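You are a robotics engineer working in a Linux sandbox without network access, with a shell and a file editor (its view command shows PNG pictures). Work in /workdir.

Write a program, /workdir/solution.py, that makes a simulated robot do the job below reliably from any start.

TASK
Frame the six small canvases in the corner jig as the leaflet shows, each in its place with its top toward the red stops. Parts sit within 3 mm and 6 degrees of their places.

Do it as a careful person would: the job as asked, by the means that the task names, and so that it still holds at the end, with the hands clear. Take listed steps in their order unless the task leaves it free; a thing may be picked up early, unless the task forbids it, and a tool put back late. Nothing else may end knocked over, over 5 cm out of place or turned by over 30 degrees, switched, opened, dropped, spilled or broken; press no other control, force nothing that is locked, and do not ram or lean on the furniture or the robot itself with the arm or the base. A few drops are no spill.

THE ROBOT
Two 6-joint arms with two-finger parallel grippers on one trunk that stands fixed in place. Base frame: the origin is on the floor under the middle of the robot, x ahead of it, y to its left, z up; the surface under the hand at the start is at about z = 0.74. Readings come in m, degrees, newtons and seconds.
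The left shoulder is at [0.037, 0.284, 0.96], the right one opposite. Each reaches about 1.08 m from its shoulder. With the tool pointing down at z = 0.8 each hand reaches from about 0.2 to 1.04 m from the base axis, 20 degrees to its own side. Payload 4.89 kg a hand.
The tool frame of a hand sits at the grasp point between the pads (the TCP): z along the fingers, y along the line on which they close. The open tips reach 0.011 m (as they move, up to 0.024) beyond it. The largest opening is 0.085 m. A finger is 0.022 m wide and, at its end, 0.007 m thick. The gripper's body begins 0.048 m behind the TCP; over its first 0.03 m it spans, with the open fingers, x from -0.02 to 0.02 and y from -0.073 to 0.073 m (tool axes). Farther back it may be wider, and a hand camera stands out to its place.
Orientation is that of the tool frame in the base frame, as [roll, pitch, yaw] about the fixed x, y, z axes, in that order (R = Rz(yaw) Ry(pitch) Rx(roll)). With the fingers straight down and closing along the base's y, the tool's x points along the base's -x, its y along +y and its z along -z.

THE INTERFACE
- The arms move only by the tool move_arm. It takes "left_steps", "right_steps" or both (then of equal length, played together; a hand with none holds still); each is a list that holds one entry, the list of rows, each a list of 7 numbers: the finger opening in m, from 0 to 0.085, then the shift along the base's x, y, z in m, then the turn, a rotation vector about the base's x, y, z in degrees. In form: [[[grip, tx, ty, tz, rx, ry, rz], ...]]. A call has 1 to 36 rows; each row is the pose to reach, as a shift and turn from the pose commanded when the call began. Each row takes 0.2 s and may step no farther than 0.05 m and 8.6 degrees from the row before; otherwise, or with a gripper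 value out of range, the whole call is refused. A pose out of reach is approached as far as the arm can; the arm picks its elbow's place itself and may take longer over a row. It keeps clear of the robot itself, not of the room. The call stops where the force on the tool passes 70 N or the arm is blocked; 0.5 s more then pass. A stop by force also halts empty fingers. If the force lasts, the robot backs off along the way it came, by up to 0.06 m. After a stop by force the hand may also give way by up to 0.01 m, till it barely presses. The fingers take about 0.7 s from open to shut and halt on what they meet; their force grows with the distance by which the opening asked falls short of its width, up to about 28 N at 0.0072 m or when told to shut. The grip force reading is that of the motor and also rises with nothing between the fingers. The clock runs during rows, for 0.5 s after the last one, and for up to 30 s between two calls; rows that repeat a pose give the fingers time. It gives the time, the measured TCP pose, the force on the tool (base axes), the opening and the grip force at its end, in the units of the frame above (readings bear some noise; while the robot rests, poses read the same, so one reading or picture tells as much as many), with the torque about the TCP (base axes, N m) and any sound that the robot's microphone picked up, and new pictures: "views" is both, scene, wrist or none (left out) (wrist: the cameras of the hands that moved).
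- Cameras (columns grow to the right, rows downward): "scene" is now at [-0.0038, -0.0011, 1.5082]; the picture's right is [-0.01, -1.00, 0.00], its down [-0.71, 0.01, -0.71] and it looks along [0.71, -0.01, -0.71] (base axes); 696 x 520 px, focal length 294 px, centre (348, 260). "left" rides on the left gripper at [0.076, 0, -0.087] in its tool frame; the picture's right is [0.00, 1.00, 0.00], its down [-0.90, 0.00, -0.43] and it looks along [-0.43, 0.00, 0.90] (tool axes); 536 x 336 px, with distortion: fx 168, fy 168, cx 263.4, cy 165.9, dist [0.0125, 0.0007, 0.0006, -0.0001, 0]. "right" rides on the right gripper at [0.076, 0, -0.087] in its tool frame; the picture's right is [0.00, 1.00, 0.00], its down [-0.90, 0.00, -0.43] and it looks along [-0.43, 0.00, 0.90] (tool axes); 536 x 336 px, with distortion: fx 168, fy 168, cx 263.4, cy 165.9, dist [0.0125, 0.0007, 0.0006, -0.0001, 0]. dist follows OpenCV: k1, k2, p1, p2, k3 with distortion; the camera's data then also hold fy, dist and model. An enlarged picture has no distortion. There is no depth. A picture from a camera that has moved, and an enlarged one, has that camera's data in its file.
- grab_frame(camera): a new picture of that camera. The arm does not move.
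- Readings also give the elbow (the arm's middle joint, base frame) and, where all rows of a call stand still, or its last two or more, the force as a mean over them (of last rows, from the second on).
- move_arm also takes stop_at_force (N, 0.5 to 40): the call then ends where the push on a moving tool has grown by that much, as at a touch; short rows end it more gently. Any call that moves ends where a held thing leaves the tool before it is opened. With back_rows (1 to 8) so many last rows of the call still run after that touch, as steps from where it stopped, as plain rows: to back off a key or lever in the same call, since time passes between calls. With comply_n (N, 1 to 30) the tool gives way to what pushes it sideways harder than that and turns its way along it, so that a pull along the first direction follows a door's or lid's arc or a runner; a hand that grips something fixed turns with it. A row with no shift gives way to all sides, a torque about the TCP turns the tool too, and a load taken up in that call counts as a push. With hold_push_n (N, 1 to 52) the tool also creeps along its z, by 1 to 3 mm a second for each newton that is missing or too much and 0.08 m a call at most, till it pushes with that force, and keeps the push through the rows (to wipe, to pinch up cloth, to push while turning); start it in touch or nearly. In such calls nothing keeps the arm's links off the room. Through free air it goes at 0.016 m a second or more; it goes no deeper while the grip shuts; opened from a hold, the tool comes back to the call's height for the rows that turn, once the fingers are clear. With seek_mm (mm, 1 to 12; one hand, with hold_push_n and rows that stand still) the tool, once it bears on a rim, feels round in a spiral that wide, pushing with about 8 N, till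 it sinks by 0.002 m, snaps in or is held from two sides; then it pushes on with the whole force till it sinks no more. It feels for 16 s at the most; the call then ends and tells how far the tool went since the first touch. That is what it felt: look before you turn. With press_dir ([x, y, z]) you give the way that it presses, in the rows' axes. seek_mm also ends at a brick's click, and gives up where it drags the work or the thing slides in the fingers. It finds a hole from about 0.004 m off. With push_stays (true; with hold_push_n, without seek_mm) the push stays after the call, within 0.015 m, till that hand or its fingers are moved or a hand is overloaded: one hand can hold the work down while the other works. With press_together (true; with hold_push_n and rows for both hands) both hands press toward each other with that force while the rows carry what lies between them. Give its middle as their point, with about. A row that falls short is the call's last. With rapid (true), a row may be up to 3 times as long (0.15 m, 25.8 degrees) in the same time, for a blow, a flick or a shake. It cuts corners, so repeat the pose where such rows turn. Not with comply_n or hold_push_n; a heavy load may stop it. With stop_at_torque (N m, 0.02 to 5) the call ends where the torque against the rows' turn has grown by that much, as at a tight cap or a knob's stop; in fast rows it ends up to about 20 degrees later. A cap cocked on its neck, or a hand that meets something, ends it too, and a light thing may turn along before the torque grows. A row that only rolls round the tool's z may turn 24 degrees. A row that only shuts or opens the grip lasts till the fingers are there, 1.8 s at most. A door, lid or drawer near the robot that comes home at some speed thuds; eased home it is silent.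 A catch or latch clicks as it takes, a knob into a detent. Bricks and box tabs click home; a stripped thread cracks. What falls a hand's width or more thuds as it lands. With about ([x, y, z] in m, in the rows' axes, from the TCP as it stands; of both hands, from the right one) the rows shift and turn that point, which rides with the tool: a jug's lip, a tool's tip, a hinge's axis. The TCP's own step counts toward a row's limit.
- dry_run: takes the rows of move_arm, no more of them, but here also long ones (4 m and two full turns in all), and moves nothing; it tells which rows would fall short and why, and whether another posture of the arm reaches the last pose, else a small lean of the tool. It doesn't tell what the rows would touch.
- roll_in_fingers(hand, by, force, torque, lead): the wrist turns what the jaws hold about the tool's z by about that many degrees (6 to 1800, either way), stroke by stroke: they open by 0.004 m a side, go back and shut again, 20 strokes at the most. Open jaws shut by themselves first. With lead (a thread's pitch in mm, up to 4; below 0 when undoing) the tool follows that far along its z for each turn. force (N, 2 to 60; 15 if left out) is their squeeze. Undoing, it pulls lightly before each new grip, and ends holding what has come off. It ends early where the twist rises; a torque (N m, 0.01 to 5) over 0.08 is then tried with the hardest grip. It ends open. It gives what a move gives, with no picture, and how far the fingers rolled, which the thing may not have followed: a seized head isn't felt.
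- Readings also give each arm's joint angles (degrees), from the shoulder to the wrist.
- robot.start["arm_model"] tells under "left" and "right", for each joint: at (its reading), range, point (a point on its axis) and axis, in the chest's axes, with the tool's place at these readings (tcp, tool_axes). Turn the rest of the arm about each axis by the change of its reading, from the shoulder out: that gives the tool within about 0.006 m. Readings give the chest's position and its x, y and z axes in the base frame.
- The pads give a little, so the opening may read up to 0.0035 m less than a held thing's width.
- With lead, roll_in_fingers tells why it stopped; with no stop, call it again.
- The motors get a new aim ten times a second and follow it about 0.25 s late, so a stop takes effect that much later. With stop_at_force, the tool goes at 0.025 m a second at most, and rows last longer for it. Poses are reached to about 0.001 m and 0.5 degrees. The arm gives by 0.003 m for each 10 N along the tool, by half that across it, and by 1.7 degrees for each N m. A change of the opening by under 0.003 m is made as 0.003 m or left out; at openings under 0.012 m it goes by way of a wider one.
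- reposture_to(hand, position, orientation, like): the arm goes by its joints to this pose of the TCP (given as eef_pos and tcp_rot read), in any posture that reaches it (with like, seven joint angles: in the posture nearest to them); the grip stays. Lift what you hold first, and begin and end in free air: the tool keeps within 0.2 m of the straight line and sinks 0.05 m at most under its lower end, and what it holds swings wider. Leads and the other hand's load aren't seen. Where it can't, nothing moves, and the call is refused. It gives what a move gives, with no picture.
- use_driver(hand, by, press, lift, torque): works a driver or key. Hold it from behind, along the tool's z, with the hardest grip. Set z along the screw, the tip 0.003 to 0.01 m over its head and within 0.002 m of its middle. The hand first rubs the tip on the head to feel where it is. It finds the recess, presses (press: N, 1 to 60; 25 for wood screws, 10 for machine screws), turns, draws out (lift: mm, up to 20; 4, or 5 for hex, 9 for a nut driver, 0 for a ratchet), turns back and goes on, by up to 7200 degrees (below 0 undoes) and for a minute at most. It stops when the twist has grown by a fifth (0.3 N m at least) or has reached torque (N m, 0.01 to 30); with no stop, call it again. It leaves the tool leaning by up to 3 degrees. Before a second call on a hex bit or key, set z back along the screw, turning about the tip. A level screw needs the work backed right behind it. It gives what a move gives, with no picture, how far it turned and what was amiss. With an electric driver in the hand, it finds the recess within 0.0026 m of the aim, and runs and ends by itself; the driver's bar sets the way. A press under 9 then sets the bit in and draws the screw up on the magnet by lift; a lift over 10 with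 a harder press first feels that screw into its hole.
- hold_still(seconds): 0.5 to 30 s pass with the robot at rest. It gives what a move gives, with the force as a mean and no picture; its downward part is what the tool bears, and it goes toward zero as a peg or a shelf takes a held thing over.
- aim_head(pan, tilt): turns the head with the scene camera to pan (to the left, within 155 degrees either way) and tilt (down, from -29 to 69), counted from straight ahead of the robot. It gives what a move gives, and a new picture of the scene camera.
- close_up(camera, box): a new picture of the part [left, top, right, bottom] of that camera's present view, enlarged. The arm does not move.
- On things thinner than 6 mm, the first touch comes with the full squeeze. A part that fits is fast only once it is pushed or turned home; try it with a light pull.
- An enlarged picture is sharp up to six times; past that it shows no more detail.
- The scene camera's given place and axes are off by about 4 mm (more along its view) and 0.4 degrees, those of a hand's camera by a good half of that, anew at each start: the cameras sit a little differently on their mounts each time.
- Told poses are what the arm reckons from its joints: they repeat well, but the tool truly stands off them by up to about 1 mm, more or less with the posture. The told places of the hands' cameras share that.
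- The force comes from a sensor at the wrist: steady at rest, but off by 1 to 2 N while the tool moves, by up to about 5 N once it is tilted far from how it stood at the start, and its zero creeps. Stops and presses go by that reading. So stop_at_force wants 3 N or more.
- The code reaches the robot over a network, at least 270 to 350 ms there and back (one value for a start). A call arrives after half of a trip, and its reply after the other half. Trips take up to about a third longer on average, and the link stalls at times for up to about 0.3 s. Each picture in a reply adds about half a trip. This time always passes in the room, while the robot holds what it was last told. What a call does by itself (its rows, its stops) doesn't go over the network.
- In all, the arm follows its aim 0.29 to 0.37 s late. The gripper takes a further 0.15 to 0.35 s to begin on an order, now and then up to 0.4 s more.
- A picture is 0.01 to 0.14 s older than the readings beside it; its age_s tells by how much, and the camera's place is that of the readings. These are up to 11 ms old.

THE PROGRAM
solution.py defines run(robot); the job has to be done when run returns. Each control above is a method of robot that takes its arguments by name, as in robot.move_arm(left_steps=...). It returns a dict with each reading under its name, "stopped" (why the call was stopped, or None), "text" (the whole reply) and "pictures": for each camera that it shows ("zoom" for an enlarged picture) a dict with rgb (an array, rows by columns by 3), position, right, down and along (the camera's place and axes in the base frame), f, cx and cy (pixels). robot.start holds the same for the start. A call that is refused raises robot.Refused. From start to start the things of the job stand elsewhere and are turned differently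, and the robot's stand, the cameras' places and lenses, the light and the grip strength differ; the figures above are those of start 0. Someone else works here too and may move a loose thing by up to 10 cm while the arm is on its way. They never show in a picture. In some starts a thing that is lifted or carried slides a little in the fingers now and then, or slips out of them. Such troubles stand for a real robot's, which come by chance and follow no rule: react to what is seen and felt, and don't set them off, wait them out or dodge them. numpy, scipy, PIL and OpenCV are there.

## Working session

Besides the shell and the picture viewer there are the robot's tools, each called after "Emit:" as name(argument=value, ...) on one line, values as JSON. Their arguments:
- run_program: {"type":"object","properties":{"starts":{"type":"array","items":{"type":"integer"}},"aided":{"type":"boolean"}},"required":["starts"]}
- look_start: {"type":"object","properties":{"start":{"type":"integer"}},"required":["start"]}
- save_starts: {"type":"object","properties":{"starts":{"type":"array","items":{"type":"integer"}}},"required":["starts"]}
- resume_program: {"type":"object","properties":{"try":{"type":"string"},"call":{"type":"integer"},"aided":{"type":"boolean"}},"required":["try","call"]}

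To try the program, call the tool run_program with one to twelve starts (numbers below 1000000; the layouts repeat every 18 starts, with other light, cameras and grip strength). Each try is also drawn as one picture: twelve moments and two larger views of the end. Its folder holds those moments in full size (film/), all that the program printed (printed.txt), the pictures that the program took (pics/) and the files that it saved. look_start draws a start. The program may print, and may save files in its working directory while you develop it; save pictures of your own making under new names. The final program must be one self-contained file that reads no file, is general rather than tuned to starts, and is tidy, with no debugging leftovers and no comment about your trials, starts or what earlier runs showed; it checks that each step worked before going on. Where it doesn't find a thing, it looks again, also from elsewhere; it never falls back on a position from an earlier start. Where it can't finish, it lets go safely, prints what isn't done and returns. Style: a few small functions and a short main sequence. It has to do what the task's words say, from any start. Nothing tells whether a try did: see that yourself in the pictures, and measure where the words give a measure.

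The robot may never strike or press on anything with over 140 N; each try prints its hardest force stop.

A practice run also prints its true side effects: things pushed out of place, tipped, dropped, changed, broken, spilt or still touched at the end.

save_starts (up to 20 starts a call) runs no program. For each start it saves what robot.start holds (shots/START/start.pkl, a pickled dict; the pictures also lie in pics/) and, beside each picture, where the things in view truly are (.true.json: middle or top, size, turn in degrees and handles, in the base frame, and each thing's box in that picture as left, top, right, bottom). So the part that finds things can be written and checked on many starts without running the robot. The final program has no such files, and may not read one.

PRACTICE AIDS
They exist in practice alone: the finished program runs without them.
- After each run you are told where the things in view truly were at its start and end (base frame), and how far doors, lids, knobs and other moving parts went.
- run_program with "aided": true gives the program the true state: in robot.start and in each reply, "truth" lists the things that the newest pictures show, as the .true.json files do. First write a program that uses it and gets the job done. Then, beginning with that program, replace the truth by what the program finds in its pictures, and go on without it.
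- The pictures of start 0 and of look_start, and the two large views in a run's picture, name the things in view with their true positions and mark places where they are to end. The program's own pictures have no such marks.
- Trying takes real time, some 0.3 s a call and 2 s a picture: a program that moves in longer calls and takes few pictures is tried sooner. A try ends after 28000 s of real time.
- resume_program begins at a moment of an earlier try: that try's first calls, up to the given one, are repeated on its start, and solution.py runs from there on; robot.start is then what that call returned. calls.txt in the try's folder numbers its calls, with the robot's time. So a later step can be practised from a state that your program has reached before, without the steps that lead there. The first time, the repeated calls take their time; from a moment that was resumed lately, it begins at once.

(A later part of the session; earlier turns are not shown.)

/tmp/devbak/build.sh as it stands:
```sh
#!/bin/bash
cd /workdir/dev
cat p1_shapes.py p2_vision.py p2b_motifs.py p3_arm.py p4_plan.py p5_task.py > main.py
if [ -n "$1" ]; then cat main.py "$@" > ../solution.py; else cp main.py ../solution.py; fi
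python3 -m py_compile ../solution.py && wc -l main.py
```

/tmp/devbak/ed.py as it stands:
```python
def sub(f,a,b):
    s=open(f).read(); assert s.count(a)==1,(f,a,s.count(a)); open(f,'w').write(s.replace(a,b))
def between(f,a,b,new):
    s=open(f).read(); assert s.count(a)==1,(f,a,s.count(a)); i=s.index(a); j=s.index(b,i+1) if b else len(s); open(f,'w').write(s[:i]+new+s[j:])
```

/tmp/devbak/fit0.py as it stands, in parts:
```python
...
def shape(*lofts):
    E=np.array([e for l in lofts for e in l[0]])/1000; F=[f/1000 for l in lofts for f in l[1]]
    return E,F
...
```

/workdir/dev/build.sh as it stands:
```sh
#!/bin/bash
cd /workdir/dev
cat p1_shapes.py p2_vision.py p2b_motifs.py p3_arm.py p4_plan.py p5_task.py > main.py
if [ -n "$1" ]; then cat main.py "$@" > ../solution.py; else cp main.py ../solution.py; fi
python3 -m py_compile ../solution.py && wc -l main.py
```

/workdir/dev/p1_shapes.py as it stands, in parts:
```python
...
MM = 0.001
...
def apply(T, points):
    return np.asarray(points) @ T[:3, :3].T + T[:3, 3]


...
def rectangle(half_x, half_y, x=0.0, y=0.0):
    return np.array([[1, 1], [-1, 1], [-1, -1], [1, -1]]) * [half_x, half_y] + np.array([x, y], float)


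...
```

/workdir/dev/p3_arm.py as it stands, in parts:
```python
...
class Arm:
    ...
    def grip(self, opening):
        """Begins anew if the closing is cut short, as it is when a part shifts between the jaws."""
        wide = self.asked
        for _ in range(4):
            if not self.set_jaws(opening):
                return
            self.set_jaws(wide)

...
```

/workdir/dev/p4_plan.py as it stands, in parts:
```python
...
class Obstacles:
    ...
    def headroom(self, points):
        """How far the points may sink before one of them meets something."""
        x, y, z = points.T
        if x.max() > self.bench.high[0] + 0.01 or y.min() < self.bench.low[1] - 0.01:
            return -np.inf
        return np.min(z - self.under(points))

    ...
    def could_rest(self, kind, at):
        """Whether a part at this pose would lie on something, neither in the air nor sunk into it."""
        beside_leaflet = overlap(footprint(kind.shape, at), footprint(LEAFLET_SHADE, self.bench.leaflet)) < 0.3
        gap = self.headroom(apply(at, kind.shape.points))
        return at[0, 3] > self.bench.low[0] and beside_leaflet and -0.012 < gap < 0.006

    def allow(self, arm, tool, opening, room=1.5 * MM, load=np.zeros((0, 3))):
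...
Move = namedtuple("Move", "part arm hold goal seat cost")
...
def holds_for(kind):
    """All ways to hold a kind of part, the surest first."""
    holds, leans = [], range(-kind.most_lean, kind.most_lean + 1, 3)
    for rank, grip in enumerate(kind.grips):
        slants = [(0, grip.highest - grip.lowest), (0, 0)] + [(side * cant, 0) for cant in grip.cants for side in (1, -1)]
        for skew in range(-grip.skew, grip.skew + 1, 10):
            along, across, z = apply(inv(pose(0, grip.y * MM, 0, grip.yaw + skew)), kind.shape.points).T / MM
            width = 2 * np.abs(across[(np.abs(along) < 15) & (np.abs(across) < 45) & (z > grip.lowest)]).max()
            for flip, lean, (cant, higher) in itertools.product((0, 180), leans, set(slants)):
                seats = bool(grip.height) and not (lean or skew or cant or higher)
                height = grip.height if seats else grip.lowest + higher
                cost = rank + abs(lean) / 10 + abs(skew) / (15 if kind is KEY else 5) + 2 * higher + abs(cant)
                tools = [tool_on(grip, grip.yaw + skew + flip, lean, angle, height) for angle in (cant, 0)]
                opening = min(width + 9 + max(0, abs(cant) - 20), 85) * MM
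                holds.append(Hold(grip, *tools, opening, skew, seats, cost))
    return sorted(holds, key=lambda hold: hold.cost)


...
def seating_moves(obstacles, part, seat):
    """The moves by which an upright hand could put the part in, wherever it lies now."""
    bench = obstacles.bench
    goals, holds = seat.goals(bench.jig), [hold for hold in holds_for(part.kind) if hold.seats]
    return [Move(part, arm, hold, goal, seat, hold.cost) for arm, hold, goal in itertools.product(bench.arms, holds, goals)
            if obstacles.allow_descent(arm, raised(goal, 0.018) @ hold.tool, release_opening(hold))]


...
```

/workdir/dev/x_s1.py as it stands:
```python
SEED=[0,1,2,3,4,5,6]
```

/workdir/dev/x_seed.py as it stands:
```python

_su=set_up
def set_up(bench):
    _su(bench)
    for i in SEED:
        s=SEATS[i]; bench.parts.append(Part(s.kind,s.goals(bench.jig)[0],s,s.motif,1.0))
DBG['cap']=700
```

```bash
cd /workdir/dev; python3 - <<'E'
from ed import *
sub('p4_plan.py','''        gap = self.headroom(apply(at, kind.shape.points))
        return at[0, 3] > self.bench.low[0] and beside_leaflet and -0.012 < gap < 0.006
''','''        points, errors = apply(at, kind.shape.points), np.c_[rectangle(2 * MM, 2 * MM), np.zeros(4)]
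        is_borne = any(-0.012 < self.headroom(points + error) < 0.006 for error in errors)
        return at[0, 3] > self.bench.low[0] and beside_leaflet and is_borne
''')
E
cat p1_shapes.py; cat p3_arm.py; ./build.sh dbg.py x_seed.py x_s1.py
```

```text
"""Frames six small canvases in the corner jig, in the order of the leaflet.

The head camera finds the parts. Each is then measured by a hand camera, picked up,
measured again in the fingers over its seat, lowered until it bears, and checked.
Poses are 4 x 4 matrices in the base frame, in metres; outlines are given in mm.
"""
import copy
import functools
import itertools
from collections import Counter, namedtuple
from dataclasses import dataclass

import cv2
import numpy as np
from scipy import fft, ndimage, optimize
from scipy.spatial.transform import Rotation

MM = 0.001
DEG = np.pi / 180
TABLE_Z = 0.74
TABLE_DEPTH = 0.59
PLATE = 0.009
HOVER = 0.045
CARRY = 0.016
BORDER = 0.05
ATTEMPTS = 8
TIME_LIMIT = 6000
SYMMETRIC_MOTIF = "zebra"


class Setback(Exception):
    """A step did not work, but may be tried anew."""


# ---------------------------------------------------------------- geometry

def pose(x=0.0, y=0.0, z=0.0, yaw=0.0):
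    """A level pose; yaw in degrees."""
    c, s = np.cos(yaw * DEG), np.sin(yaw * DEG)
    return np.array([[c, -s, 0, x], [s, c, 0, y], [0, 0, 1, z], [0, 0, 0, 1.0]])


def turn(x=0.0, y=0.0, z=0.0):
    """A rotation vector in degrees, as a pose."""
    return twist([0, 0, 0, x * DEG, y * DEG, z * DEG])


def twist(step):
    """A shift followed by a rotation vector in radians, as a pose."""
    result = pose(*step[:3])
    result[:3, :3] = cv2.Rodrigues(np.array(step[3:], float))[0]
    return result


def untwist(T):
    return np.r_[T[:3, 3], Rotation.from_matrix(T[:3, :3]).as_rotvec()]


def raised(at, height):
    return pose(z=height) @ at


def inv(T):
    return np.linalg.inv(T)


def apply(T, points):
    return np.asarray(points) @ T[:3, :3].T + T[:3, 3]


def yaw_of(T):
    return np.arctan2(T[1, 0], T[0, 0]) / DEG


def tilt_of(T):
    return np.arccos(np.clip(T[2, 2], -1, 1)) / DEG


def distance(A, B):
    return np.linalg.norm((A - B)[:3, 3])


def angle_between(A, B):
    return np.arccos(np.clip((np.sum(A[:3, :3] * B[:3, :3]) - 1) / 2, -1, 1)) / DEG


def levelled(at):
    """The pose turned by the least angle that sets one of its axes upright."""
    axis = np.abs(at[2, :3]).argmax()
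    up = at[:3, axis] * np.sign(at[2, axis])
    turning = turn(*unit(cross(up, (0, 0, 1))) * np.arccos(min(up[2], 1)) / DEG)
    return pose(*at[:3, 3]) @ turning @ pose(*-at[:3, 3]) @ at


def wrap(degrees):
    return (degrees + 180) % 360 - 180


def unit(vectors):
    return vectors / (np.linalg.norm(vectors, axis=-1, keepdims=True) + 1e-12)


def cross(a, b):
    return np.array([a[1] * b[2] - a[2] * b[1], a[2] * b[0] - a[0] * b[2], a[0] * b[1] - a[1] * b[0]])


def plane(xs, ys, z):
    """A level grid of points; rows go with x, columns with y."""
    return np.stack(np.broadcast_arrays(xs[:, None], ys, z), -1)


def leeway(x=0.0, y=0.0, z=0.0, rx=0.0, ry=0.0, rz=0.0):
    """How far a pose may be off along and about its axes, given in mm and degrees."""
    return np.array([x * MM, y * MM, z * MM, rx * DEG, ry * DEG, rz * DEG])


# ---------------------------------------------------------------- shapes

def rectangle(half_x, half_y, x=0.0, y=0.0):
    return np.array([[1, 1], [-1, 1], [-1, -1], [1, -1]]) * [half_x, half_y] + np.array([x, y], float)


def circle(radius, x, y):
    angles = np.arange(16) * np.pi / 8
    return np.c_[np.cos(angles), np.sin(angles)] * radius + [x, y]


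def inset(outline, by):
    sides = unit(np.roll(outline, -1, 0) - outline)
    inward = np.sign(cv2.contourArea(np.float32(outline), True)) * sides[:, ::-1] * [-1, 1]
    before = np.roll(inward, 1, 0)
    return outline + by * (inward + before) / (1 + np.sum(inward * before, 1))[:, None]


def prism(outline, bottom, top):
    return [(outline, bottom), (outline, top)]


class Shape:
    """A solid made of lofts, each a list of (outline, height) rings."""

    def __init__(self, *lofts, spacing=2.0):
        edges, self.faces, self.spacing = [], [], spacing * MM
        for loft in lofts:
            rings = [np.c_[outline, np.full(len(outline), z)] * MM for outline, z in loft]
            self.faces += [rings[0], rings[-1]]
            for ring in rings:
                edges += zip(ring, np.roll(ring, -1, 0))
            for low, high in zip(rings, rings[1:]):
                self.faces += list(np.stack([low, np.roll(low, -1, 0), np.roll(high, -1, 0), high], 1))
                if len(low) < 16:
                    edges += zip(low, high)
        self.points, self.tangents = sample_edges(edges, self.spacing)
        self.corners = np.unique(np.vstack(self.faces), axis=0)
        self.triangles = np.array([f[[0, i, i + 1]] for f in self.faces for i in range(1, len(f) - 1)])
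        self.face_starts = np.cumsum([0] + [len(f) - 2 for f in self.faces[:-1]])

    def hides(self, points, eye):
        """Which points lie behind the solid, seen from the eye (all in its own frame)."""
        a, b, c = np.float32(self.triangles - eye).transpose(1, 0, 2)
        rays = np.float32(points - eye)
        u, v, w = rays @ np.cross(a, b).T, rays @ np.cross(b, c).T, rays @ np.cross(c, a).T
        share = np.sum(a * np.cross(b, c), 1) / (u + v + w + 1e-20)
        limit = 1 - 0.3 * MM / np.linalg.norm(rays, axis=1, keepdims=True)
        hits = (np.sign(u) == np.sign(v)) & (np.sign(u) == np.sign(w)) & (share > 0) & (share < limit)
        return np.logical_xor.reduceat(hits, self.face_starts, axis=1).any(1)


def sample_edges(edges, spacing):
    points, tangents = [], []
    for a, b in edges:
        count = max(1, round(np.linalg.norm(b - a) / spacing))
        points.append(a + np.outer((np.arange(count) + 0.5) / count, b - a))
        tangents.append(np.tile(unit(b - a), (count, 1)))
    return np.vstack(points), np.vstack(tangents)


# A grip: its place across the part (mm), the direction across the jaws' line of closing (degrees), the
# width between the jaws (mm), the tips' height (mm) for seating the part (None if it cannot be seated
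# so), at the lowest and at the highest, how far the jaws may stand askew to the part's sides (degrees),
# and the angles by which one finger may stand lower than the other where the room is tight.
Grip = namedtuple("Grip", "y yaw width height lowest highest skew cants", defaults=[()])


@dataclass(eq=False)
class Kind:
    """A kind of part. It looks alike after a turn by period degrees. The hull holds all that stands
    out, gripped is its shape between the jaws, and these close by squeeze (mm) beyond its width.
    The tumbles are the turns about its x and y in which it may come to lie after a fall."""
    name: str
    shape: Shape
    period: int = 180
    grips: tuple = ()
    tumbles: tuple = ()
    most_lean: int = 54
    squeeze: float = 8
    hull: Shape = None
    gripped: Shape = None

    def __post_init__(self):
        self.hull, self.gripped = self.hull or self.shape, self.gripped or self.shape


@dataclass(eq=False)
class Seat:
    """A place in the jig, the seats of the parts that make that place, and how far above it the jaws let go."""
    kind: Kind
    at: np.ndarray
    supports: tuple = ()
    motif: str = None
    drop: float = 0.0

    @property
    def name(self):
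        return f"{self.motif} canvas" if self.motif else self.kind.name

    def takes(self, part):
        return part.kind is self.kind and part.motif == self.motif

    def goals(self, jig):
        either_way = self.kind in (KEY, BATTEN) or self.motif == SYMMETRIC_MOTIF
        return [jig @ self.at @ pose(yaw=yaw) for yaw in ((0, 180) if either_way else (0,))]


def bar_kind(name, half_length, pegs):
    along, into = np.array([-1, -1]) / 2 ** 0.5, np.array([-1, 1]) / 2 ** 0.5
    notch = np.array([half_length - 30, -8]) + np.array(
        [-4.3 * along, -7.0 * along + 12.2 * into, 7.0 * along + 12.2 * into, 4.3 * along])
    end = np.vstack([[half_length - 10, 12], notch, [half_length - 44, -22]])
    flange = np.vstack([end, end[::-1] * [-1, 1]])
    rim = np.array([[half_length, 22], [-half_length, 22], [10 - half_length, 12], [half_length - 10, 12]])
    pins = [[(circle(3, x, -3), 8), (circle(3, x, -3), 13), (circle(2, x, -3), 15.5)] for x in pegs]
    shape = Shape(prism(flange, 0, 8), prism(rim, 0, 24), *pins, spacing=2.5)
    grips = (Grip(17, 0, 10, 11, 10, 16, 0, (15, 30)),)
    return Kind(name, shape, 360, grips, ((-90, 0), (-42, 0), (25, 0)), most_lean=36)


def key_kind():
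    bow = np.array([[12, 6.8], [0, 4.05], [-12, 6.8], [-12, -6.8], [0, -4.05], [12, -6.8]])
    shape = Shape([(inset(bow, 1.3), 0), (bow, 1.3), (bow, 13.7), (inset(bow, 1.3), 15)], spacing=0.8)
    grips = Grip(0, 0, 13.6, 7, 2.5, 10, 50, (8, 16, 24)), Grip(0, 90, 24, None, 2.5, 10, 10, (8, 14))
    return Kind("bow tie key", shape, 180, grips, ((90, 0), (0, 90)))


def tipped_key(tumble):
    """The box that a key fills after this tumble, as a kind of its own, and the key's pose in that box."""
    x, y, z = np.abs(apply(turn(*tumble), (12, 6.8, 7.5))).round(1)
    grips = [Grip(0, yaw, 2 * half, None, 2.5, 2 * z - 5, 40 if half < 10 else 10, (8, 16))
             for yaw, half in ((0, y), (90, x))]
    box = Kind("tipped key", Shape(prism(rectangle(x, y), 0, 2 * z)), grips=grips)
    return box, pose(z=z * MM) @ turn(*tumble) @ inv(KEY_MIDDLE)


def batten_kind():
    strip, pads = rectangle(103, 12), [rectangle(14.7, 24.7, x) for x in (-66, 0, 66)]
    holes = [[(circle(3.6, x, 0), 8)] for x in (-92, 92)]
    blocks = [[(pad, 8), (pad, 14), (inset(pad, 1.5), 16)] for pad in pads]
    shape = Shape(prism(strip, 0, 8), *blocks, *holes, spacing=2.5)
    grips = Grip(0, 0, 49.4, 4, 2.5, 9, 10), Grip(0, 90, 29.4, 9.2, 9, 9, 0)
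    return Kind("batten", shape, 180, grips, ((30, 0),), most_lean=36)


def canvas_kind():
    face = rectangle(25, 35)
    grips = Grip(0, 90, 50, 4, 2.5, 8, 30, (4, 7)), Grip(0, 0, 70, None, 2.5, 8, 10, (3, 5))
    hull = Shape(prism(face, 0, 15), prism(rectangle(20, 30), 0, 22))
    return Kind("canvas", Shape(prism(face, 0, 14), spacing=1.5), 180, grips, ((35, 0), (0, 35)), squeeze=3.3,
                hull=hull, gripped=Shape(prism(face - np.sign(face) * [0.5, 0], 0, 14), spacing=1.5))


def jig_kind():
    """The origin lies on the plate, x points to the red stops."""
    plate, label = rectangle(124, 140), rectangle(5.6, 30, 115.3)
    corner = np.array([[0, 0], [0, -40], [14, -40], [14, 14], [-40, 14], [-40, 0]]) + [101.6, 117.6]
    stops = [corner * signs for signs in itertools.product((1, -1), repeat=2)]
    blocks = [[(stop, 0), (stop, 8.7), (inset(stop, 1.5), 12)] for stop in stops]
    shape = Shape(prism(plate, -PLATE / MM, 0), [(label, 0)], *blocks, spacing=3)
    return Kind("jig", shape)


def tip_reach(opening):
    """How far the finger tips lie beyond the TCP."""
    return np.interp(opening / MM, [14, 30, 50, 70, 85], [24.1, 23.5, 20.8, 16.2, 11]) * MM


def finger_pads(opening):
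    tip, half = tip_reach(opening) / MM, opening / MM / 2
    pads = [rectangle(11, 3.3, 0, side * (half + 3.3)) for side in (1, -1)]
    return [[(pad, tip - 37.6), (pad, tip - 3.2), (pad * [0.7, 1], tip)] for pad in pads]


@functools.lru_cache(maxsize=None)
def gripper_shape(opening):
    """Fingers and palm in the tool frame."""
    tip, half = tip_reach(opening) / MM, opening / MM / 2
    links = [[(rectangle(20, 30, 0, side * 43), -70), (rectangle(14, 14, 0, side * (half + 14)), tip - 40),
              (rectangle(7.5, 4.5, 0, side * (half + 6)), tip - 14)] for side in (1, -1)]
    palm = prism(rectangle(20, 40), -78, -48), prism(rectangle(38, 40), -120, -78)
    return Shape(*finger_pads(opening), *links, *palm, spacing=4)


BARS = LONG_BAR, SHORT_BAR = bar_kind("long bar", 116.8, []), bar_kind("short bar", 100.8, [-42, 42])
KEY, BATTEN, CANVAS, JIG = key_kind(), batten_kind(), canvas_kind(), jig_kind()
KEY_MIDDLE = pose(z=7.5 * MM)
TIPPED_KEYS = [tipped_key(tumble) for tumble in KEY.tumbles]
# A bar that is let go at this lean falls flat.
PROPPED = pose(y=22 * MM) @ turn(x=-42) @ pose(y=-22 * MM)
# The wrist, the camera and the box across from it, in the tool frame.
WRIST = Shape(prism(circle(42, 0, 0)[::2], -300, -100), prism(rectangle(18, 16, 78), -115, -80),
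              prism(rectangle(12, 22, -43), -125, -85), spacing=8)
# The leaflet leans back; its origin is the middle of its foot.
LEAFLET = Shape([(rectangle(0.5, 210), 0), (rectangle(0.5, 210, 151), 262)], spacing=6)
LEAFLET_SHADE = Shape([(rectangle(0.5, 217, -6), -10), (rectangle(0.5, 217, 155), 269)], spacing=100)

# The leaflet's steps. The rows of canvases are listed from left to right.
LONG_SEATS = {x: Seat(LONG_BAR, pose(x * 0.079, 0, 0, -90 * x)) for x in (1, -1)}
SHORT_SEATS = {y: Seat(SHORT_BAR, pose(0, y * 0.095, 0, 90 - 90 * y)) for y in (1, -1)}
KEY_SEATS = [Seat(KEY, pose(x * 0.071, y * 0.087, 0, -45 * x * y), (LONG_SEATS[x], SHORT_SEATS[y]), drop=4 * MM)
             for x in (1, -1) for y in (1, -1)]
BATTEN_SEATS = {x: Seat(BATTEN, pose(x * 0.042, 0, 0.008, 90), tuple(SHORT_SEATS.values())) for x in (1, -1)}
ROWS = [[Seat(CANVAS, pose(x * 0.042, y, 0.016, -90), (BATTEN_SEATS[x],), motif, drop=3 * MM)
         for y, motif in zip((0.066, 0, -0.066), motifs)]
        for x, motifs in ((1, ("dandelion", "zebra", "ladybird")), (-1, ("leopard", "ginkgo", "knot")))]
STEPS = [list(LONG_SEATS.values()), list(SHORT_SEATS.values()), KEY_SEATS, list(BATTEN_SEATS.values()), *ROWS]
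SEATS = [seat for step in STEPS for seat in step]

# ---------------------------------------------------------------- the arms

def tool_pose(position, yaw, lean=0.0):
    """Fingers down; at yaw 0 the camera is toward the robot, and a positive lean raises it."""
    return pose(*position, yaw) @ turn(y=180 + lean)


class Camera:
    """The mount is the camera's pose on what carries it: a hand's tool or, for the head, the base."""

    def __init__(self, robot, name, picture, carrier=np.eye(4)):
        self.robot, self.name, self.whole = robot, name, View(picture, told_pose(picture))
        self.mount = inv(carrier) @ self.whole.camera

    def enlarge(self, points, carrier=np.eye(4), tiles=1):
        """Enlarged pictures that, side by side, show the points."""
        self.whole.camera, size = carrier @ self.mount, self.whole.size
        pixels = np.clip(self.whole.project(points), 0, size)
        extent = np.ptp(pixels, axis=0) / [tiles, 1]
        half = size * np.clip(np.max((extent + 8) / size), 1 / 6, 1) / 2
        middles = [np.clip(pixels.min(0) + extent * [tile + 0.5, 0.5], half, size - half) for tile in range(tiles)]
        boxes = [np.rint(np.r_[middle - half, middle + half]).astype(int).tolist() for middle in middles]
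        return [self.robot.close_up(camera=self.name, box=box)["pictures"]["zoom"] for box in boxes]

    def calibrate(self, view, shape, at, span):
        """Corrects the mount, and the view, by a shape whose pose is known."""
        seen, score = fit(view, shape, at, span, pivot=inv(at) @ view.camera)
        if score < 0.3:
            raise Setback(f"the {self.name} camera could not be checked")
        change = inv(view.camera) @ at @ inv(seen) @ view.camera
        self.mount, view.camera = self.mount @ change, view.camera @ change


# What a hand holds: the part, its pose in the tool frame, and the opening at which the jaws let go of it.
Load = namedtuple("Load", "part in_hand opening")


class Arm:
    REACH, ROLL_LIMIT = 0.808, 168

    def __init__(self, robot, side):
        self.robot, self.side, self.sign = robot, side, 1 if side == "right" else -1
        self.base = np.array([0.06, -0.42 * self.sign, 0.96])
        self.note(robot.start)
        self.camera = Camera(robot, side, robot.start["pictures"][side], self.tool)
        self.home = tool_pose((0.5, -0.28, 1.27) if side == "right" else (0.45, 0.4, 1.27), 0)
        self.asked, self.load = 0.085, None

    def note(self, reply):
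        self.tool = pose(*reply[self.side + "_eef_pos"])
        self.tool[:3, :3] = Rotation.from_euler("xyz", reply[self.side + "_tcp_rot"], degrees=True).as_matrix()
        self.opening, self.clock = reply[self.side + "_gripper_width"], reply["t"]

    def held(self):
        return self.tool @ self.load.in_hand

    def wrist(self, position, axis):
        """The forearm's end, and the tool's x axis at no roll, for a TCP and a direction of the fingers."""
        centre = position - 0.242 * axis
        x, y, _ = centre - self.base
        heading = np.arctan2(y, x) - self.sign * np.arcsin(0.134 / max(np.hypot(x, y), 0.2))
        across = np.array([-np.sin(heading), np.cos(heading), 0])
        inward = unit(cross(across, axis))
        return centre + 0.1 * inward - 0.127 * self.sign * across, inward

    def coordinates(self, tool):
        """TCP, direction of the fingers, and the roll of the last joint."""
        inward = self.wrist(tool[:3, 3], tool[:3, 2])[1]
        return np.r_[tool[:3, 3], tool[:3, 2], np.arctan2(-inward @ tool[:3, 1], inward @ tool[:3, 0]) / DEG]

    def tool_at(self, coordinates):
        position, axis, roll = coordinates[:3], unit(coordinates[3:6]), coordinates[6]
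        inward, tool = self.wrist(position, axis)[1], pose(*position)
        tool[:3, :3] = np.c_[inward, cross(axis, inward), axis]
        return tool @ pose(yaw=roll)

    def reaches(self, tool):
        forearm = self.wrist(tool[:3, 3], tool[:3, 2])[0]
        return (0.2 < np.linalg.norm(forearm - self.base) < self.REACH
                and abs(self.coordinates(tool)[6]) < self.ROLL_LIMIT)

    def path(self, stations, stride=0.04):
        """Poses along straight lines through the stations, with the last joint kept within its range."""
        poses = []
        for a, b in zip(stations, stations[1:]):
            start, end = self.coordinates(a), self.coordinates(b)
            for count in itertools.count(int(np.linalg.norm((end - start)[:3]) / stride) + 1):
                leg = [self.tool_at(c) for c in np.linspace(start, end, count + 1)]
                if all(angle_between(p, q) < 8.2 for p, q in zip(leg, leg[1:])):
                    break
            poses += leg[1:]
        return poses

    def play(self, poses, **guard):
        """Goes through the poses; tells why it was stopped on the way, if it was."""
        for first in range(0, len(poses), 36):
            rows = [[self.asked, *(at - self.tool)[:3, 3], *untwist(at @ inv(self.tool))[3:] / DEG]
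                    for at in poses[first:first + 36]]
            reply = self.robot.move_arm(**{self.side + "_steps": [np.array(rows).tolist()]}, **guard)
            self.note(reply)
            if reply["stopped"]:
                return reply["stopped"]
        return None

    def move(self, *stations, stride=0.04):
        stopped = self.play(self.path([self.tool, *stations], stride))
        if stopped or distance(self.tool, stations[-1]) > 0.01:
            raise Setback(f"the {self.side} arm did not arrive: {stopped or 'it fell short'}")

    def feel(self, *stations, stride, force):
        return self.play(self.path([self.tool, *stations], stride), stop_at_force=force)

    def set_jaws(self, opening):
        self.asked = min(opening, 0.085) if opening > 0.012 else 0.0
        return self.play([self.tool] * 2)

    def grip(self, opening):
        """Begins anew if the closing is cut short, as it is when a part shifts between the jaws."""
        wide = self.asked
        for _ in range(4):
            if not self.set_jaws(opening):
                return
            self.set_jaws(wide)

    def is_holding(self):
        self.note(self.robot.hold_still(seconds=1))
        return self.opening > self.asked + 0.3 * MM

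    def look(self, points):
        self.note(self.robot.hold_still(seconds=0.5))
        view = View(self.camera.enlarge(points, self.tool)[0], self.tool @ self.camera.mount)
        view.blockers = [(gripper_shape(round(self.opening, 3)), self.tool)]
        return view
1556 main.py
```

Emit:
resume_program(try="039_start72", call=289, aided=true)

```text
start 72: the program ran to its end; ended at 1243 s after 291 calls; force stops 0; side effects: none; picture: runs/043_start72/film.png
truly, at the start (base frame, m): long frame bar middle [0.71, 0.083, 0.752], turned 7.0 degrees; short frame bar middle [0.673, 0.181, 0.752], turned 174.0 degrees; long frame bar middle [0.689, -0.301, 0.752], turned 0.0 degrees; short frame bar middle [0.681, -0.373, 0.752], turned 176.0 degrees; bow tie key middle [0.615, -0.209, 0.747], turned 29.0 degrees; bow tie key middle [0.993, -0.44, 0.747], turned -18.0 degrees; bow tie key middle [0.823, 0.147, 0.747], turned -176.0 degrees; bow tie key middle [0.88, 0.119, 0.747], turned -103.0 degrees; mounting batten middle [0.696, 0.382, 0.748], turned 143.0 degrees; mounting batten middle [0.717, -0.462, 0.748], turned 11.0 degrees; dandelion canvas middle [0.946, -0.51, 0.751], turned -99.0 degrees; zebra canvas middle [0.881, -0.336, 0.748], turned -103.0 degrees; ladybird canvas middle [0.976, 0.234, 0.751], turned -10.0 degrees; leopard canvas middle [0.939, 0.361, 0.748], turned 149.0 degrees; ginkgo canvas middle [0.895, -0.432, 0.748], turned -87.0 degrees; knot canvas middle [0.867, 0.262, 0.75], turned 72.0 degrees
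truly, at the end (base frame, m): long frame bar middle [0.686, -0.105, 0.761], turned -90.0 degrees; short frame bar middle [0.765, -0.2, 0.761], turned 0.0 degrees; long frame bar middle [0.844, -0.105, 0.761], turned 90.0 degrees; short frame bar middle [0.765, -0.01, 0.761], turned 180.0 degrees; bow tie key middle [0.836, -0.192, 0.756], turned -135.0 degrees; bow tie key middle [0.756, -0.232, 0.761], turned 146.0 degrees; bow tie key middle [0.695, -0.018, 0.756], turned -135.0 degrees; mounting batten middle [0.696, 0.382, 0.748], turned 143.0 degrees; mounting batten middle [0.717, -0.462, 0.748], turned 11.0 degrees; dandelion canvas middle [0.946, -0.51, 0.751], turned -99.0 degrees; zebra canvas middle [0.747, -0.311, 0.748], turned -90.0 degrees; ladybird canvas middle [0.976, 0.234, 0.751], turned -10.0 degrees; leopard canvas middle [0.939, 0.361, 0.748], turned 149.0 degrees; ginkgo canvas middle [0.895, -0.432, 0.748], turned -87.0 degrees; knot canvas middle [0.867, 0.262, 0.75], turned 72.0 degrees; teal t-shirt middle [0.722, 0.624, 0.766], its own corners (two of the hem, then the upper outer ends) [[0.74, 0.616, 0.741], [0.706, 0.675, 0.741], [0.684, 0.711, 0.745], [0.788, 0.551, 0.741]], the middle of its top edge [0.722, 0.739, 0.741], 24% lying open
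 is not where it was seen
   fit117 inspect 0.80 [0.4 0.5 -0.4|0.0 0.0 0.1] f236
   fit118 sits 0.66 [-0.5 0.6 0.9|0.0 0.0 -0.0] f844
   fit119 sits 0.68 [-0.5 1.2 2.0|-0.5 -0.3 0.1] f844
   stock 8 missing ['bow tie key'] 0.05
   fit120 look_again 0.52 [-0.7 0.8 -1.3|-2.6 -0.5 4.5] f643
   fit121 look_again 0.49 [0.1 -1.0 -0.3|1.1 -0.0 -0.0] f643
   fit122 STRAY bow tie key 0.56 at [0.853, 0.262, 0.779] around [0.84, 0.25] truth [0.695, -0.018, 0.756] off [153. 286.  23.] yaw -135.0/34 tilt 0/90
   fit123 look_again 0.59 [0.9 0.8 0.8|4.2 0.4 -5.4] f650
   fit124 look_again 0.47 [0.1 -2.6 -0.3|2.7 0.0 0.0] f650
   fit125 STRAY bow tie key 0.53 at [0.845, 0.258, 0.779] around [0.78, 0.24] truth [0.695, -0.018, 0.756] off [146. 283.  23.] yaw -135.0/30 tilt 0/89
   fit126 look_again 0.53 [-2.3 -6.9 -3.7|-8.1 6.1 1.5] f674
   fit127 look_again 0.52 [0.0 -3.6 3.5|-5.6 -0.0 -0.0] f674
   fit128 STRAY bow tie key 0.49 at [0.874, 0.251, 0.769] around [0.93, 0.24] truth [0.695, -0.018, 0.756] off [185. 274.  13.] yaw -135.0/131 tilt 0/90
   fit129 look_again 0.49 [-1.9 1.6 -2.5|-24.1 -3.3 -7.0] f665
   fit130 look_again 0.49 [-0.0 0.6 -4.9|-10.1 -0.0 0.0] f665
   fit131 STRAY bow tie key 0.51 at [0.854, 0.282, 0.768] around [0.78, 0.39] truth [0.695, -0.018, 0.756] off [161. 300.  20.] yaw -135.0/162 tilt 0/8
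   fit132 look_again 0.31 [-1.5 -1.3 -1.7|6.2 -18.1 2.4] f628
   fit133 look_again 0.35 [7.8 10.5 -0.2|-0.0 -0.0 -3.0] f628
   fit134 STRAY bow tie key 0.57 at [0.966, 0.364, 0.768] around [0.93, 0.39] truth [0.695, -0.018, 0.756] off [264. 385.  11.] yaw -135.0/23 tilt 0/96
Traceback (most recent call last):
  File "solution.py", line 1287, in search_near
    look_again(bench, kind, at)
    ~~~~~~~~~~^^^^^^^^^^^^^^^^^
  File "solution.py", line 1268, in look_again
    view = arm.look(box_around(guess, kind, 0.02))
  File "solution.py", line 798, in look
    self.note(self.robot.hold_still(seconds=0.5))
              ~~~~~~~~~~~~~~~~~~~~~^^^^^^^^^^^^^
  File "solution.py", line 1571, in f
    if DBG['t']-s.start['t']>DBG.get('cap',2600) and name!='aim_head': raise RuntimeError('time cap')
                                                                       ^^^^^^^^^^^^^^^^^^^^^^^^^^^^^^
RuntimeError: time cap
VERDICT [('bow tie key', [0.695, -0.018, 0.756], -135.0), ('bow tie key', [0.756, -0.232, 0.761], 146.0), ('batten', [0.717, -0.462, 0.748], 11.0), ('batten', [0.717, -0.462, 0.748], 11.0)] worst 1.6
JIG [0.7657, -0.1061, 0.749] -0.29 t 1243.0 cpu 233
```

```bash
cd /workdir/dev; grep -v "guard\|  jaws" ../runs/043_start72/printed.txt | sed -n 14,75p | cut -c1-190
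```

```text
   stock 9 missing [] 0.05
t584 #31 zebra right from [0.879, -0.337] w 50 lean 0 skew 0 cant 0 to [-0.018, -0.205] STAGE 
   fit14 sight 0.85 [1.0 -1.5 -1.7|0.0 0.0 0.4] f521
   fit15 set_down 0.85 [-0.4 0.1 -1.3|0.0 0.0 -0.2] f481
t624 #45 bow tie key right from [0.916, -0.315] w 13.6 lean 0 skew 30 cant 0 to [0.102, -0.184] STAGE 
   fit16 sight 0.13 [-3.9 -10.3 -0.0|0.0 0.0 -49.7] f715
   SETBACK the bow tie key is not where it was seen
Setback: the bow tie key is not where it was seen
   fit17 inspect 0.82 [0.3 0.5 -0.4|0.0 0.0 0.1] f236
   fit18 sits 0.65 [-0.4 0.4 0.9|0.0 0.0 -0.0] f844
   fit19 sits 0.69 [-0.6 0.9 2.2|-0.4 -0.5 0.1] f844
   stock 8 missing ['bow tie key'] 0.05
   fit20 look_again 0.08 [-0.0 -4.3 -1.6|-4.7 3.9 -1.6] f635
   fit21 look_again 0.06 [-0.1 2.1 -0.0|-0.0 -0.0 0.4] f635
   fit22 STRAY bow tie key 0.44 at [0.778, -0.304, 0.765] around [0.92, -0.31] truth [0.756, -0.232, 0.761] off [ 20. -72.  11.] yaw 146.0/67 tilt 90/13
   fit23 look_again 0.36 [2.4 7.5 0.4|3.0 1.7 -3.0] f657
   fit24 look_again 0.33 [-6.9 0.4 -0.1|-0.0 0.0 -3.4] f657
   fit25 STRAY bow tie key 0.38 at [0.908, -0.421, 0.765] around [0.93, -0.36] truth [0.836, -0.192, 0.756] off [  69. -232.   16.] yaw -135.0/135 tilt 180/29
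   fit26 look_again 0.20 [-0.8 -0.9 -1.8|15.7 -2.8 12.6] f727
   fit27 look_again 0.19 [-3.9 -4.9 -0.0|0.0 0.0 -6.7] f727
   fit28 STRAY bow tie key 0.43 at [0.93, -0.258, 0.758] around [0.93, -0.21] truth [0.836, -0.192, 0.756] off [ 90. -64.   8.] yaw -135.0/89 tilt 180/32
   fit29 look_again 0.22 [1.6 -2.5 -3.1|-1.2 1.6 4.3] f799
   fit30 look_again 0.27 [-5.2 -8.8 -0.1|0.0 0.0 -1.7] f799
   fit31 STRAY bow tie key 0.57 at [0.72, -0.313, 0.763] around [0.78, -0.36] truth [0.756, -0.232, 0.761] off [-28. -83.   2.] yaw 146.0/76 tilt 90/93
   fit32 look_again 0.35 [1.5 -0.5 -4.2|-1.5 0.3 0.3] f754
   fit33 look_again 0.33 [-3.2 0.0 -0.0|0.0 4.8 -0.0] f754
   fit34 STRAY bow tie key 0.54 at [0.748, -0.235, 0.778] around [0.78, -0.21] truth [0.756, -0.232, 0.761] off [-2.  2. 17.] yaw 146.0/-130 tilt 90/92
   fit35 look_again 0.51 [3.8 0.4 -2.3|6.0 0.4 1.2] f681
   fit36 look_again 0.34 [-0.1 -2.6 2.6|-0.6 0.0 -0.0] f681
   fit37 STRAY bow tie key 0.33 at [0.859, -0.446, 0.778] around [0.93, -0.51] truth [0.756, -0.232, 0.761] off [ 103. -206.   17.] yaw 146.0/-3 tilt 90/91
   fit38 STRAY bow tie key 0.49 at [0.922, -0.495, 0.765] around [0.78, -0.51] truth [0.756, -0.232, 0.761] off [ 165. -264.   12.] yaw 146.0/129 tilt 90/11
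   fit39 look_again 0.37 [-1.3 -7.4 2.0|-8.4 -3.9 1.9] f621
   fit40 look_again 0.31 [-9.2 -4.4 0.1|-0.0 0.0 -8.0] f621
   fit41 STRAY bow tie key 0.36 at [0.965, -0.499, 0.752] around [1.08, -0.51] truth [0.836, -0.192, 0.756] off [ 129. -307.    3.] yaw -135.0/81 tilt 180/0
   fit42 look_again 0.33 [-1.1 5.0 -1.2|1.5 20.1 0.7] f608
   fit43 look_again 0.28 [4.4 7.1 -0.0|-0.0 0.0 0.8] f608
   fit44 STRAY bow tie key 0.53 at [0.842, -0.003, 0.773] around [0.93, -0.06] truth [0.836, -0.018, 0.756] off [ 6. 22. 19.] yaw 134.0/178 tilt 0/69
   fit45 look_again 0.21 [3.1 -2.7 4.6|-14.5 -0.9 5.9] f776
   fit46 look_again 0.24 [-4.6 -0.0 -2.5|-0.0 -1.7 -0.0] f776
   fit47 STRAY bow tie key 0.24 at [0.81, -0.071, 0.758] around [0.78, -0.06] truth [0.836, -0.018, 0.756] off [-19. -53.   2.] yaw 134.0/-177 tilt 0/93
   fit48 STRAY bow tie key 0.47 at [0.725, -0.308, 0.758] around [0.63, -0.36] truth [0.756, -0.232, 0.761] off [-31. -76.   4.] yaw 146.0/101 tilt 90/0
   fit49 look_again 0.26 [4.2 1.3 -3.9|0.5 1.6 -9.6] f765
   fit50 look_again 0.27 [3.8 -1.5 0.1|0.0 -0.0 -1.6] f765
   fit51 STRAY bow tie key 0.50 at [0.722, -0.308, 0.756] around [0.63, -0.21] truth [0.756, -0.232, 0.761] off [-37. -75.   2.] yaw 146.0/83 tilt 90/27
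   fit52 look_again 0.43 [-5.5 6.6 1.2|21.1 -0.8 -5.1] f736
   fit53 look_again 0.33 [0.9 -7.8 0.1|-0.0 0.0 -1.1] f736
   fit54 STRAY bow tie key 0.24 at [0.558, -0.544, 0.753] around [0.63, -0.51] truth [0.756, -0.232, 0.761] off [-190. -311.  -10.] yaw 146.0/178 tilt 90/102
   fit55 STRAY bow tie key 0.38 at [0.575, -0.016, 0.752] around [0.63, -0.06] truth [0.695, -0.018, 0.756] off [-127.    2.   -4.] yaw -135.0/86 tilt 0/90
   fit56 look_again 0.35 [-0.9 1.9 6.6|-1.2 3.0 -0.0] f846
   fit57 look_again 0.19 [-0.0 -1.7 -1.5|4.9 0.0 0.0] f846
   fit58 STRAY bow tie key 0.42 at [0.847, 0.031, 0.759] around [0.93, 0.09] truth [0.836, -0.018, 0.756] off [11. 42.  6.] yaw 134.0/0 tilt 0/65
   fit59 look_again 0.19 [-5.7 -2.1 -0.8|-23.3 -7.6 -2.1] f666
   fit60 look_again 0.26 [4.4 -1.7 0.1|-0.0 -0.0 -3.9] f666
   fit61 STRAY bow tie key 0.42 at [0.848, 0.242, 0.775] around [0.78, 0.09] truth [0.836, -0.018, 0.756] off [ 15. 267.  19.] yaw 134.0/-48 tilt 0/93
   fit62 look_again 0.37 [-1.4 -2.0 -3.1|1.1 -5.6 -1.1] f735
   fit63 look_again 0.28 [0.1 -2.2 1.0|-4.7 -0.0 0.0] f735
   fit64 STRAY bow tie key 0.21 at [0.666, 0.058, 0.753] around [0.63, 0.09] truth [0.695, -0.018, 0.756] off [-21.  76.  -4.] yaw -135.0/-175 tilt 0/99
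   fit65 STRAY bow tie key 0.49 at [0.875, 0.251, 0.769] around [0.93, 0.24] truth [0.695, -0.018, 0.756] off [185. 274.  13.] yaw -135.0/131 tilt 0/90
   fit66 look_again 0.54 [0.6 4.3 -1.0|2.0 -4.9 -12.7] f673
   fit67 look_again 0.45 [-0.2 -1.5 -4.3|-5.2 -0.0 0.0] f673
   fit68 STRAY bow tie key 0.50 at [0.87, 0.247, 0.779] around [0.87, 0.25] truth [0.695, -0.018, 0.756] off [176. 273.  23.] yaw -135.0/-6 tilt 0/90
   fit69 look_again 0.47 [-9.5 -1.1 0.6|9.0 -2.2 -0.3] f673
```

```bash
cd /workdir/dev; cat show.py; python3 show.py 043_start72 1 34 35 66 123
```

```text
import sys,glob; from util import *
d=sorted(glob.glob('/workdir/runs/'+sys.argv[1]+'*'))[-1]; n=sys.argv[3:]
ims=[cv2.imread(f'{d}/fit{int(i):03d}.jpg')[:,:,::-1] for i in n]
ims=[cv2.resize(i,None,fx=800/i.shape[1],fy=800/i.shape[1],interpolation=cv2.INTER_AREA) for i in ims]
grid(ims,2 if len(n)<=4 else 3,'/tmp/g.png',labels=n,sc=float(sys.argv[2]))
```

View /tmp/g.png

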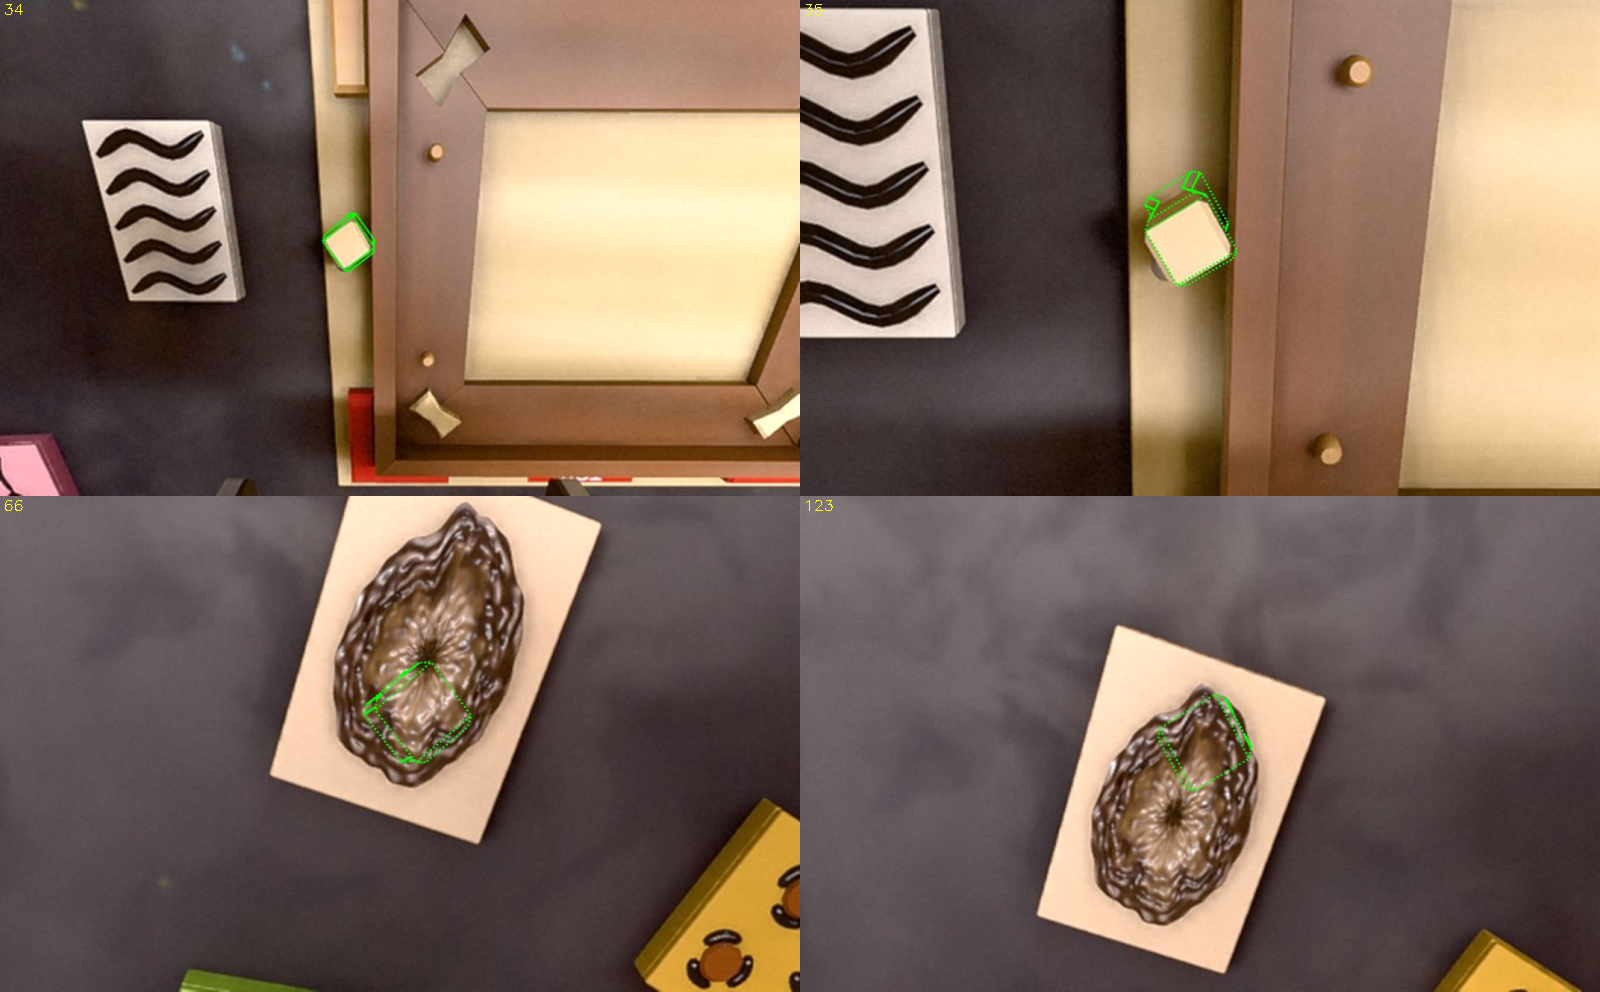

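```bash
cd /workdir/dev; ./build.sh; awk 'length>120 {print FILENAME": "FNR": "length}' p*.py; python3 -m pyflakes ../solution.py 2>&1 | head; cat p2b_motifs.py | cut -c1-160; python3 - <<'E'
import ast,re
src=open('/workdir/solution.py').read(); t=ast.parse(src)
names=[n.name for n in ast.walk(t) if isinstance(n,(ast.FunctionDef,ast.ClassDef))]+[x.id for n in t.body if isinstance(n,ast.Assign) for tg in n.targets for x in ast.walk(tg) if isinstance(x,ast.Name)]
for n in names:
    if len(re.findall(r'\b'+n+r'\b',src))<2: print('unused',n)
E
```

```text
1556 main.py
p4_plan.py: 150: 122
p4_plan.py: 202: 123
python3.13: No module named pyflakes


# ---------------------------------------------------------------- telling the canvases apart

def rosette(x, y, first):
    arcs = [(first + 120 * third + np.array([-30, 0, 30])) * DEG for third in range(3)]
    return [(9, [(x, y)] * 2)] + [(3, np.c_[np.cos(arc), np.sin(arc)] * 6.5 + [x, y]) for arc in arcs]


# What stands out on each canvas, top up, as strokes (width, points); width 0 fills an outline.
# The zebra looks the same after a half turn, so either of its ends serves as the top.
MOTIFS = {
    "dandelion": [(34, [(0, 13)] * 2), (3, [(0, -5), (3, -18), (0, -30), (-10, -22), (-17, -11)])],
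    "zebra": [(5, [(-21, y - 3), (-14, y + 1), (-8, y + 3), (8, y - 3), (14, y - 1), (21, y + 3)])
              for y in np.linspace(-27, 27, 5)],
    "ladybird": [(16, [(0, 16.5)] * 2), (3.5, [(0, 5), (2.5, -14), (-2, -30)]),
                 (3.5, [(-18, -8), (-12, -20), (-2, -30), (11, -18), (17.5, -2)])],
    "leopard": [stroke for spot in ((-11, 23, 35), (12, 17, 59), (0, 0, 41), (-12, -17, 23), (11, -23, 47))
                for stroke in rosette(*spot)],
    "ginkgo": [(0, [(0, -5.5), (19, 10), (14, 21), (5, 27), (0, 23), (-5, 27), (-14, 21), (-19, 10)]),
               (3, [(0, -5), (2, -18), (-3, -31)])],
    "knot": [(0, [(-2, 30), (5, 28), (10, 22), (15, 16), (18, 2), (16.5, -9), (11, -19), (5, -27), (0, -26.5),
                  (-11, -23), (-16, -14), (-18.5, -3), (-16, 12), (-12, 20), (-5, 25)])],
}
FACE_X, FACE_Y = np.meshgrid(np.arange(-23.5, 24, 0.5), np.arange(-33.5, 34, 0.5))


def outlines_of(face):
    """A canvas's face without its shading, scaled to unit length."""
    detail = np.tanh(3 * (cv2.GaussianBlur(face, (0, 0), 1.2) - cv2.GaussianBlur(face, (0, 0), 5)))
    return unit((detail - detail.mean()).ravel())


@functools.lru_cache(maxsize=None)
def sketch(motif):
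    face = np.zeros(FACE_X.shape, np.float32)
    for width, points in MOTIFS[motif]:
        line = [np.int32(np.rint((np.array(points) - [FACE_X.min(), FACE_Y.min()]) * 8))]
        if width:
            cv2.polylines(face, line, False, -1, int(2 * width - 1), shift=2)
        else:
            cv2.fillPoly(face, line, -1, shift=2)
    return outlines_of(face)


def likeness(view, at, motif):
    """How much a canvas looks like the motif, from -1 to 1: as its pose has it, and after a half turn."""
    faces = [view.tones_at(view.project(apply(at, np.stack([FACE_X, FACE_Y, np.full_like(FACE_X, z)], -1) * MM)))
             for z in (14.5, 15.5, 16.5)]
    faces = [outlines_of(2 * np.log(face).mean(2)) for face in faces]
    return np.max([[face @ sketch(motif), face[::-1] @ sketch(motif)] for face in faces], axis=0)
unused run
unused __post_init__
```

```bash
cd /workdir/dev; python3 - <<'E'
from ed import *
sub('p4_plan.py','''        slants = [(0, grip.highest - grip.lowest), (0, 0)] + [(side * cant, 0) for cant in grip.cants for side in (1, -1)]
''','''        slants = [(0, grip.highest - grip.lowest), (0, 0)]
        slants += [(side * cant, 0) for cant in grip.cants for side in (1, -1)]
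''')
sub('p4_plan.py','''    return [Move(part, arm, hold, goal, seat, hold.cost) for arm, hold, goal in itertools.product(bench.arms, holds, goals)
''','''    return [Move(part, arm, hold, goal, seat, hold.cost)
            for arm, hold, goal in itertools.product(bench.arms, holds, goals)
''')
E
./build.sh; mkdir -p old6; cp p*.py dbg.py old6/
```

```text
1558 main.py
```

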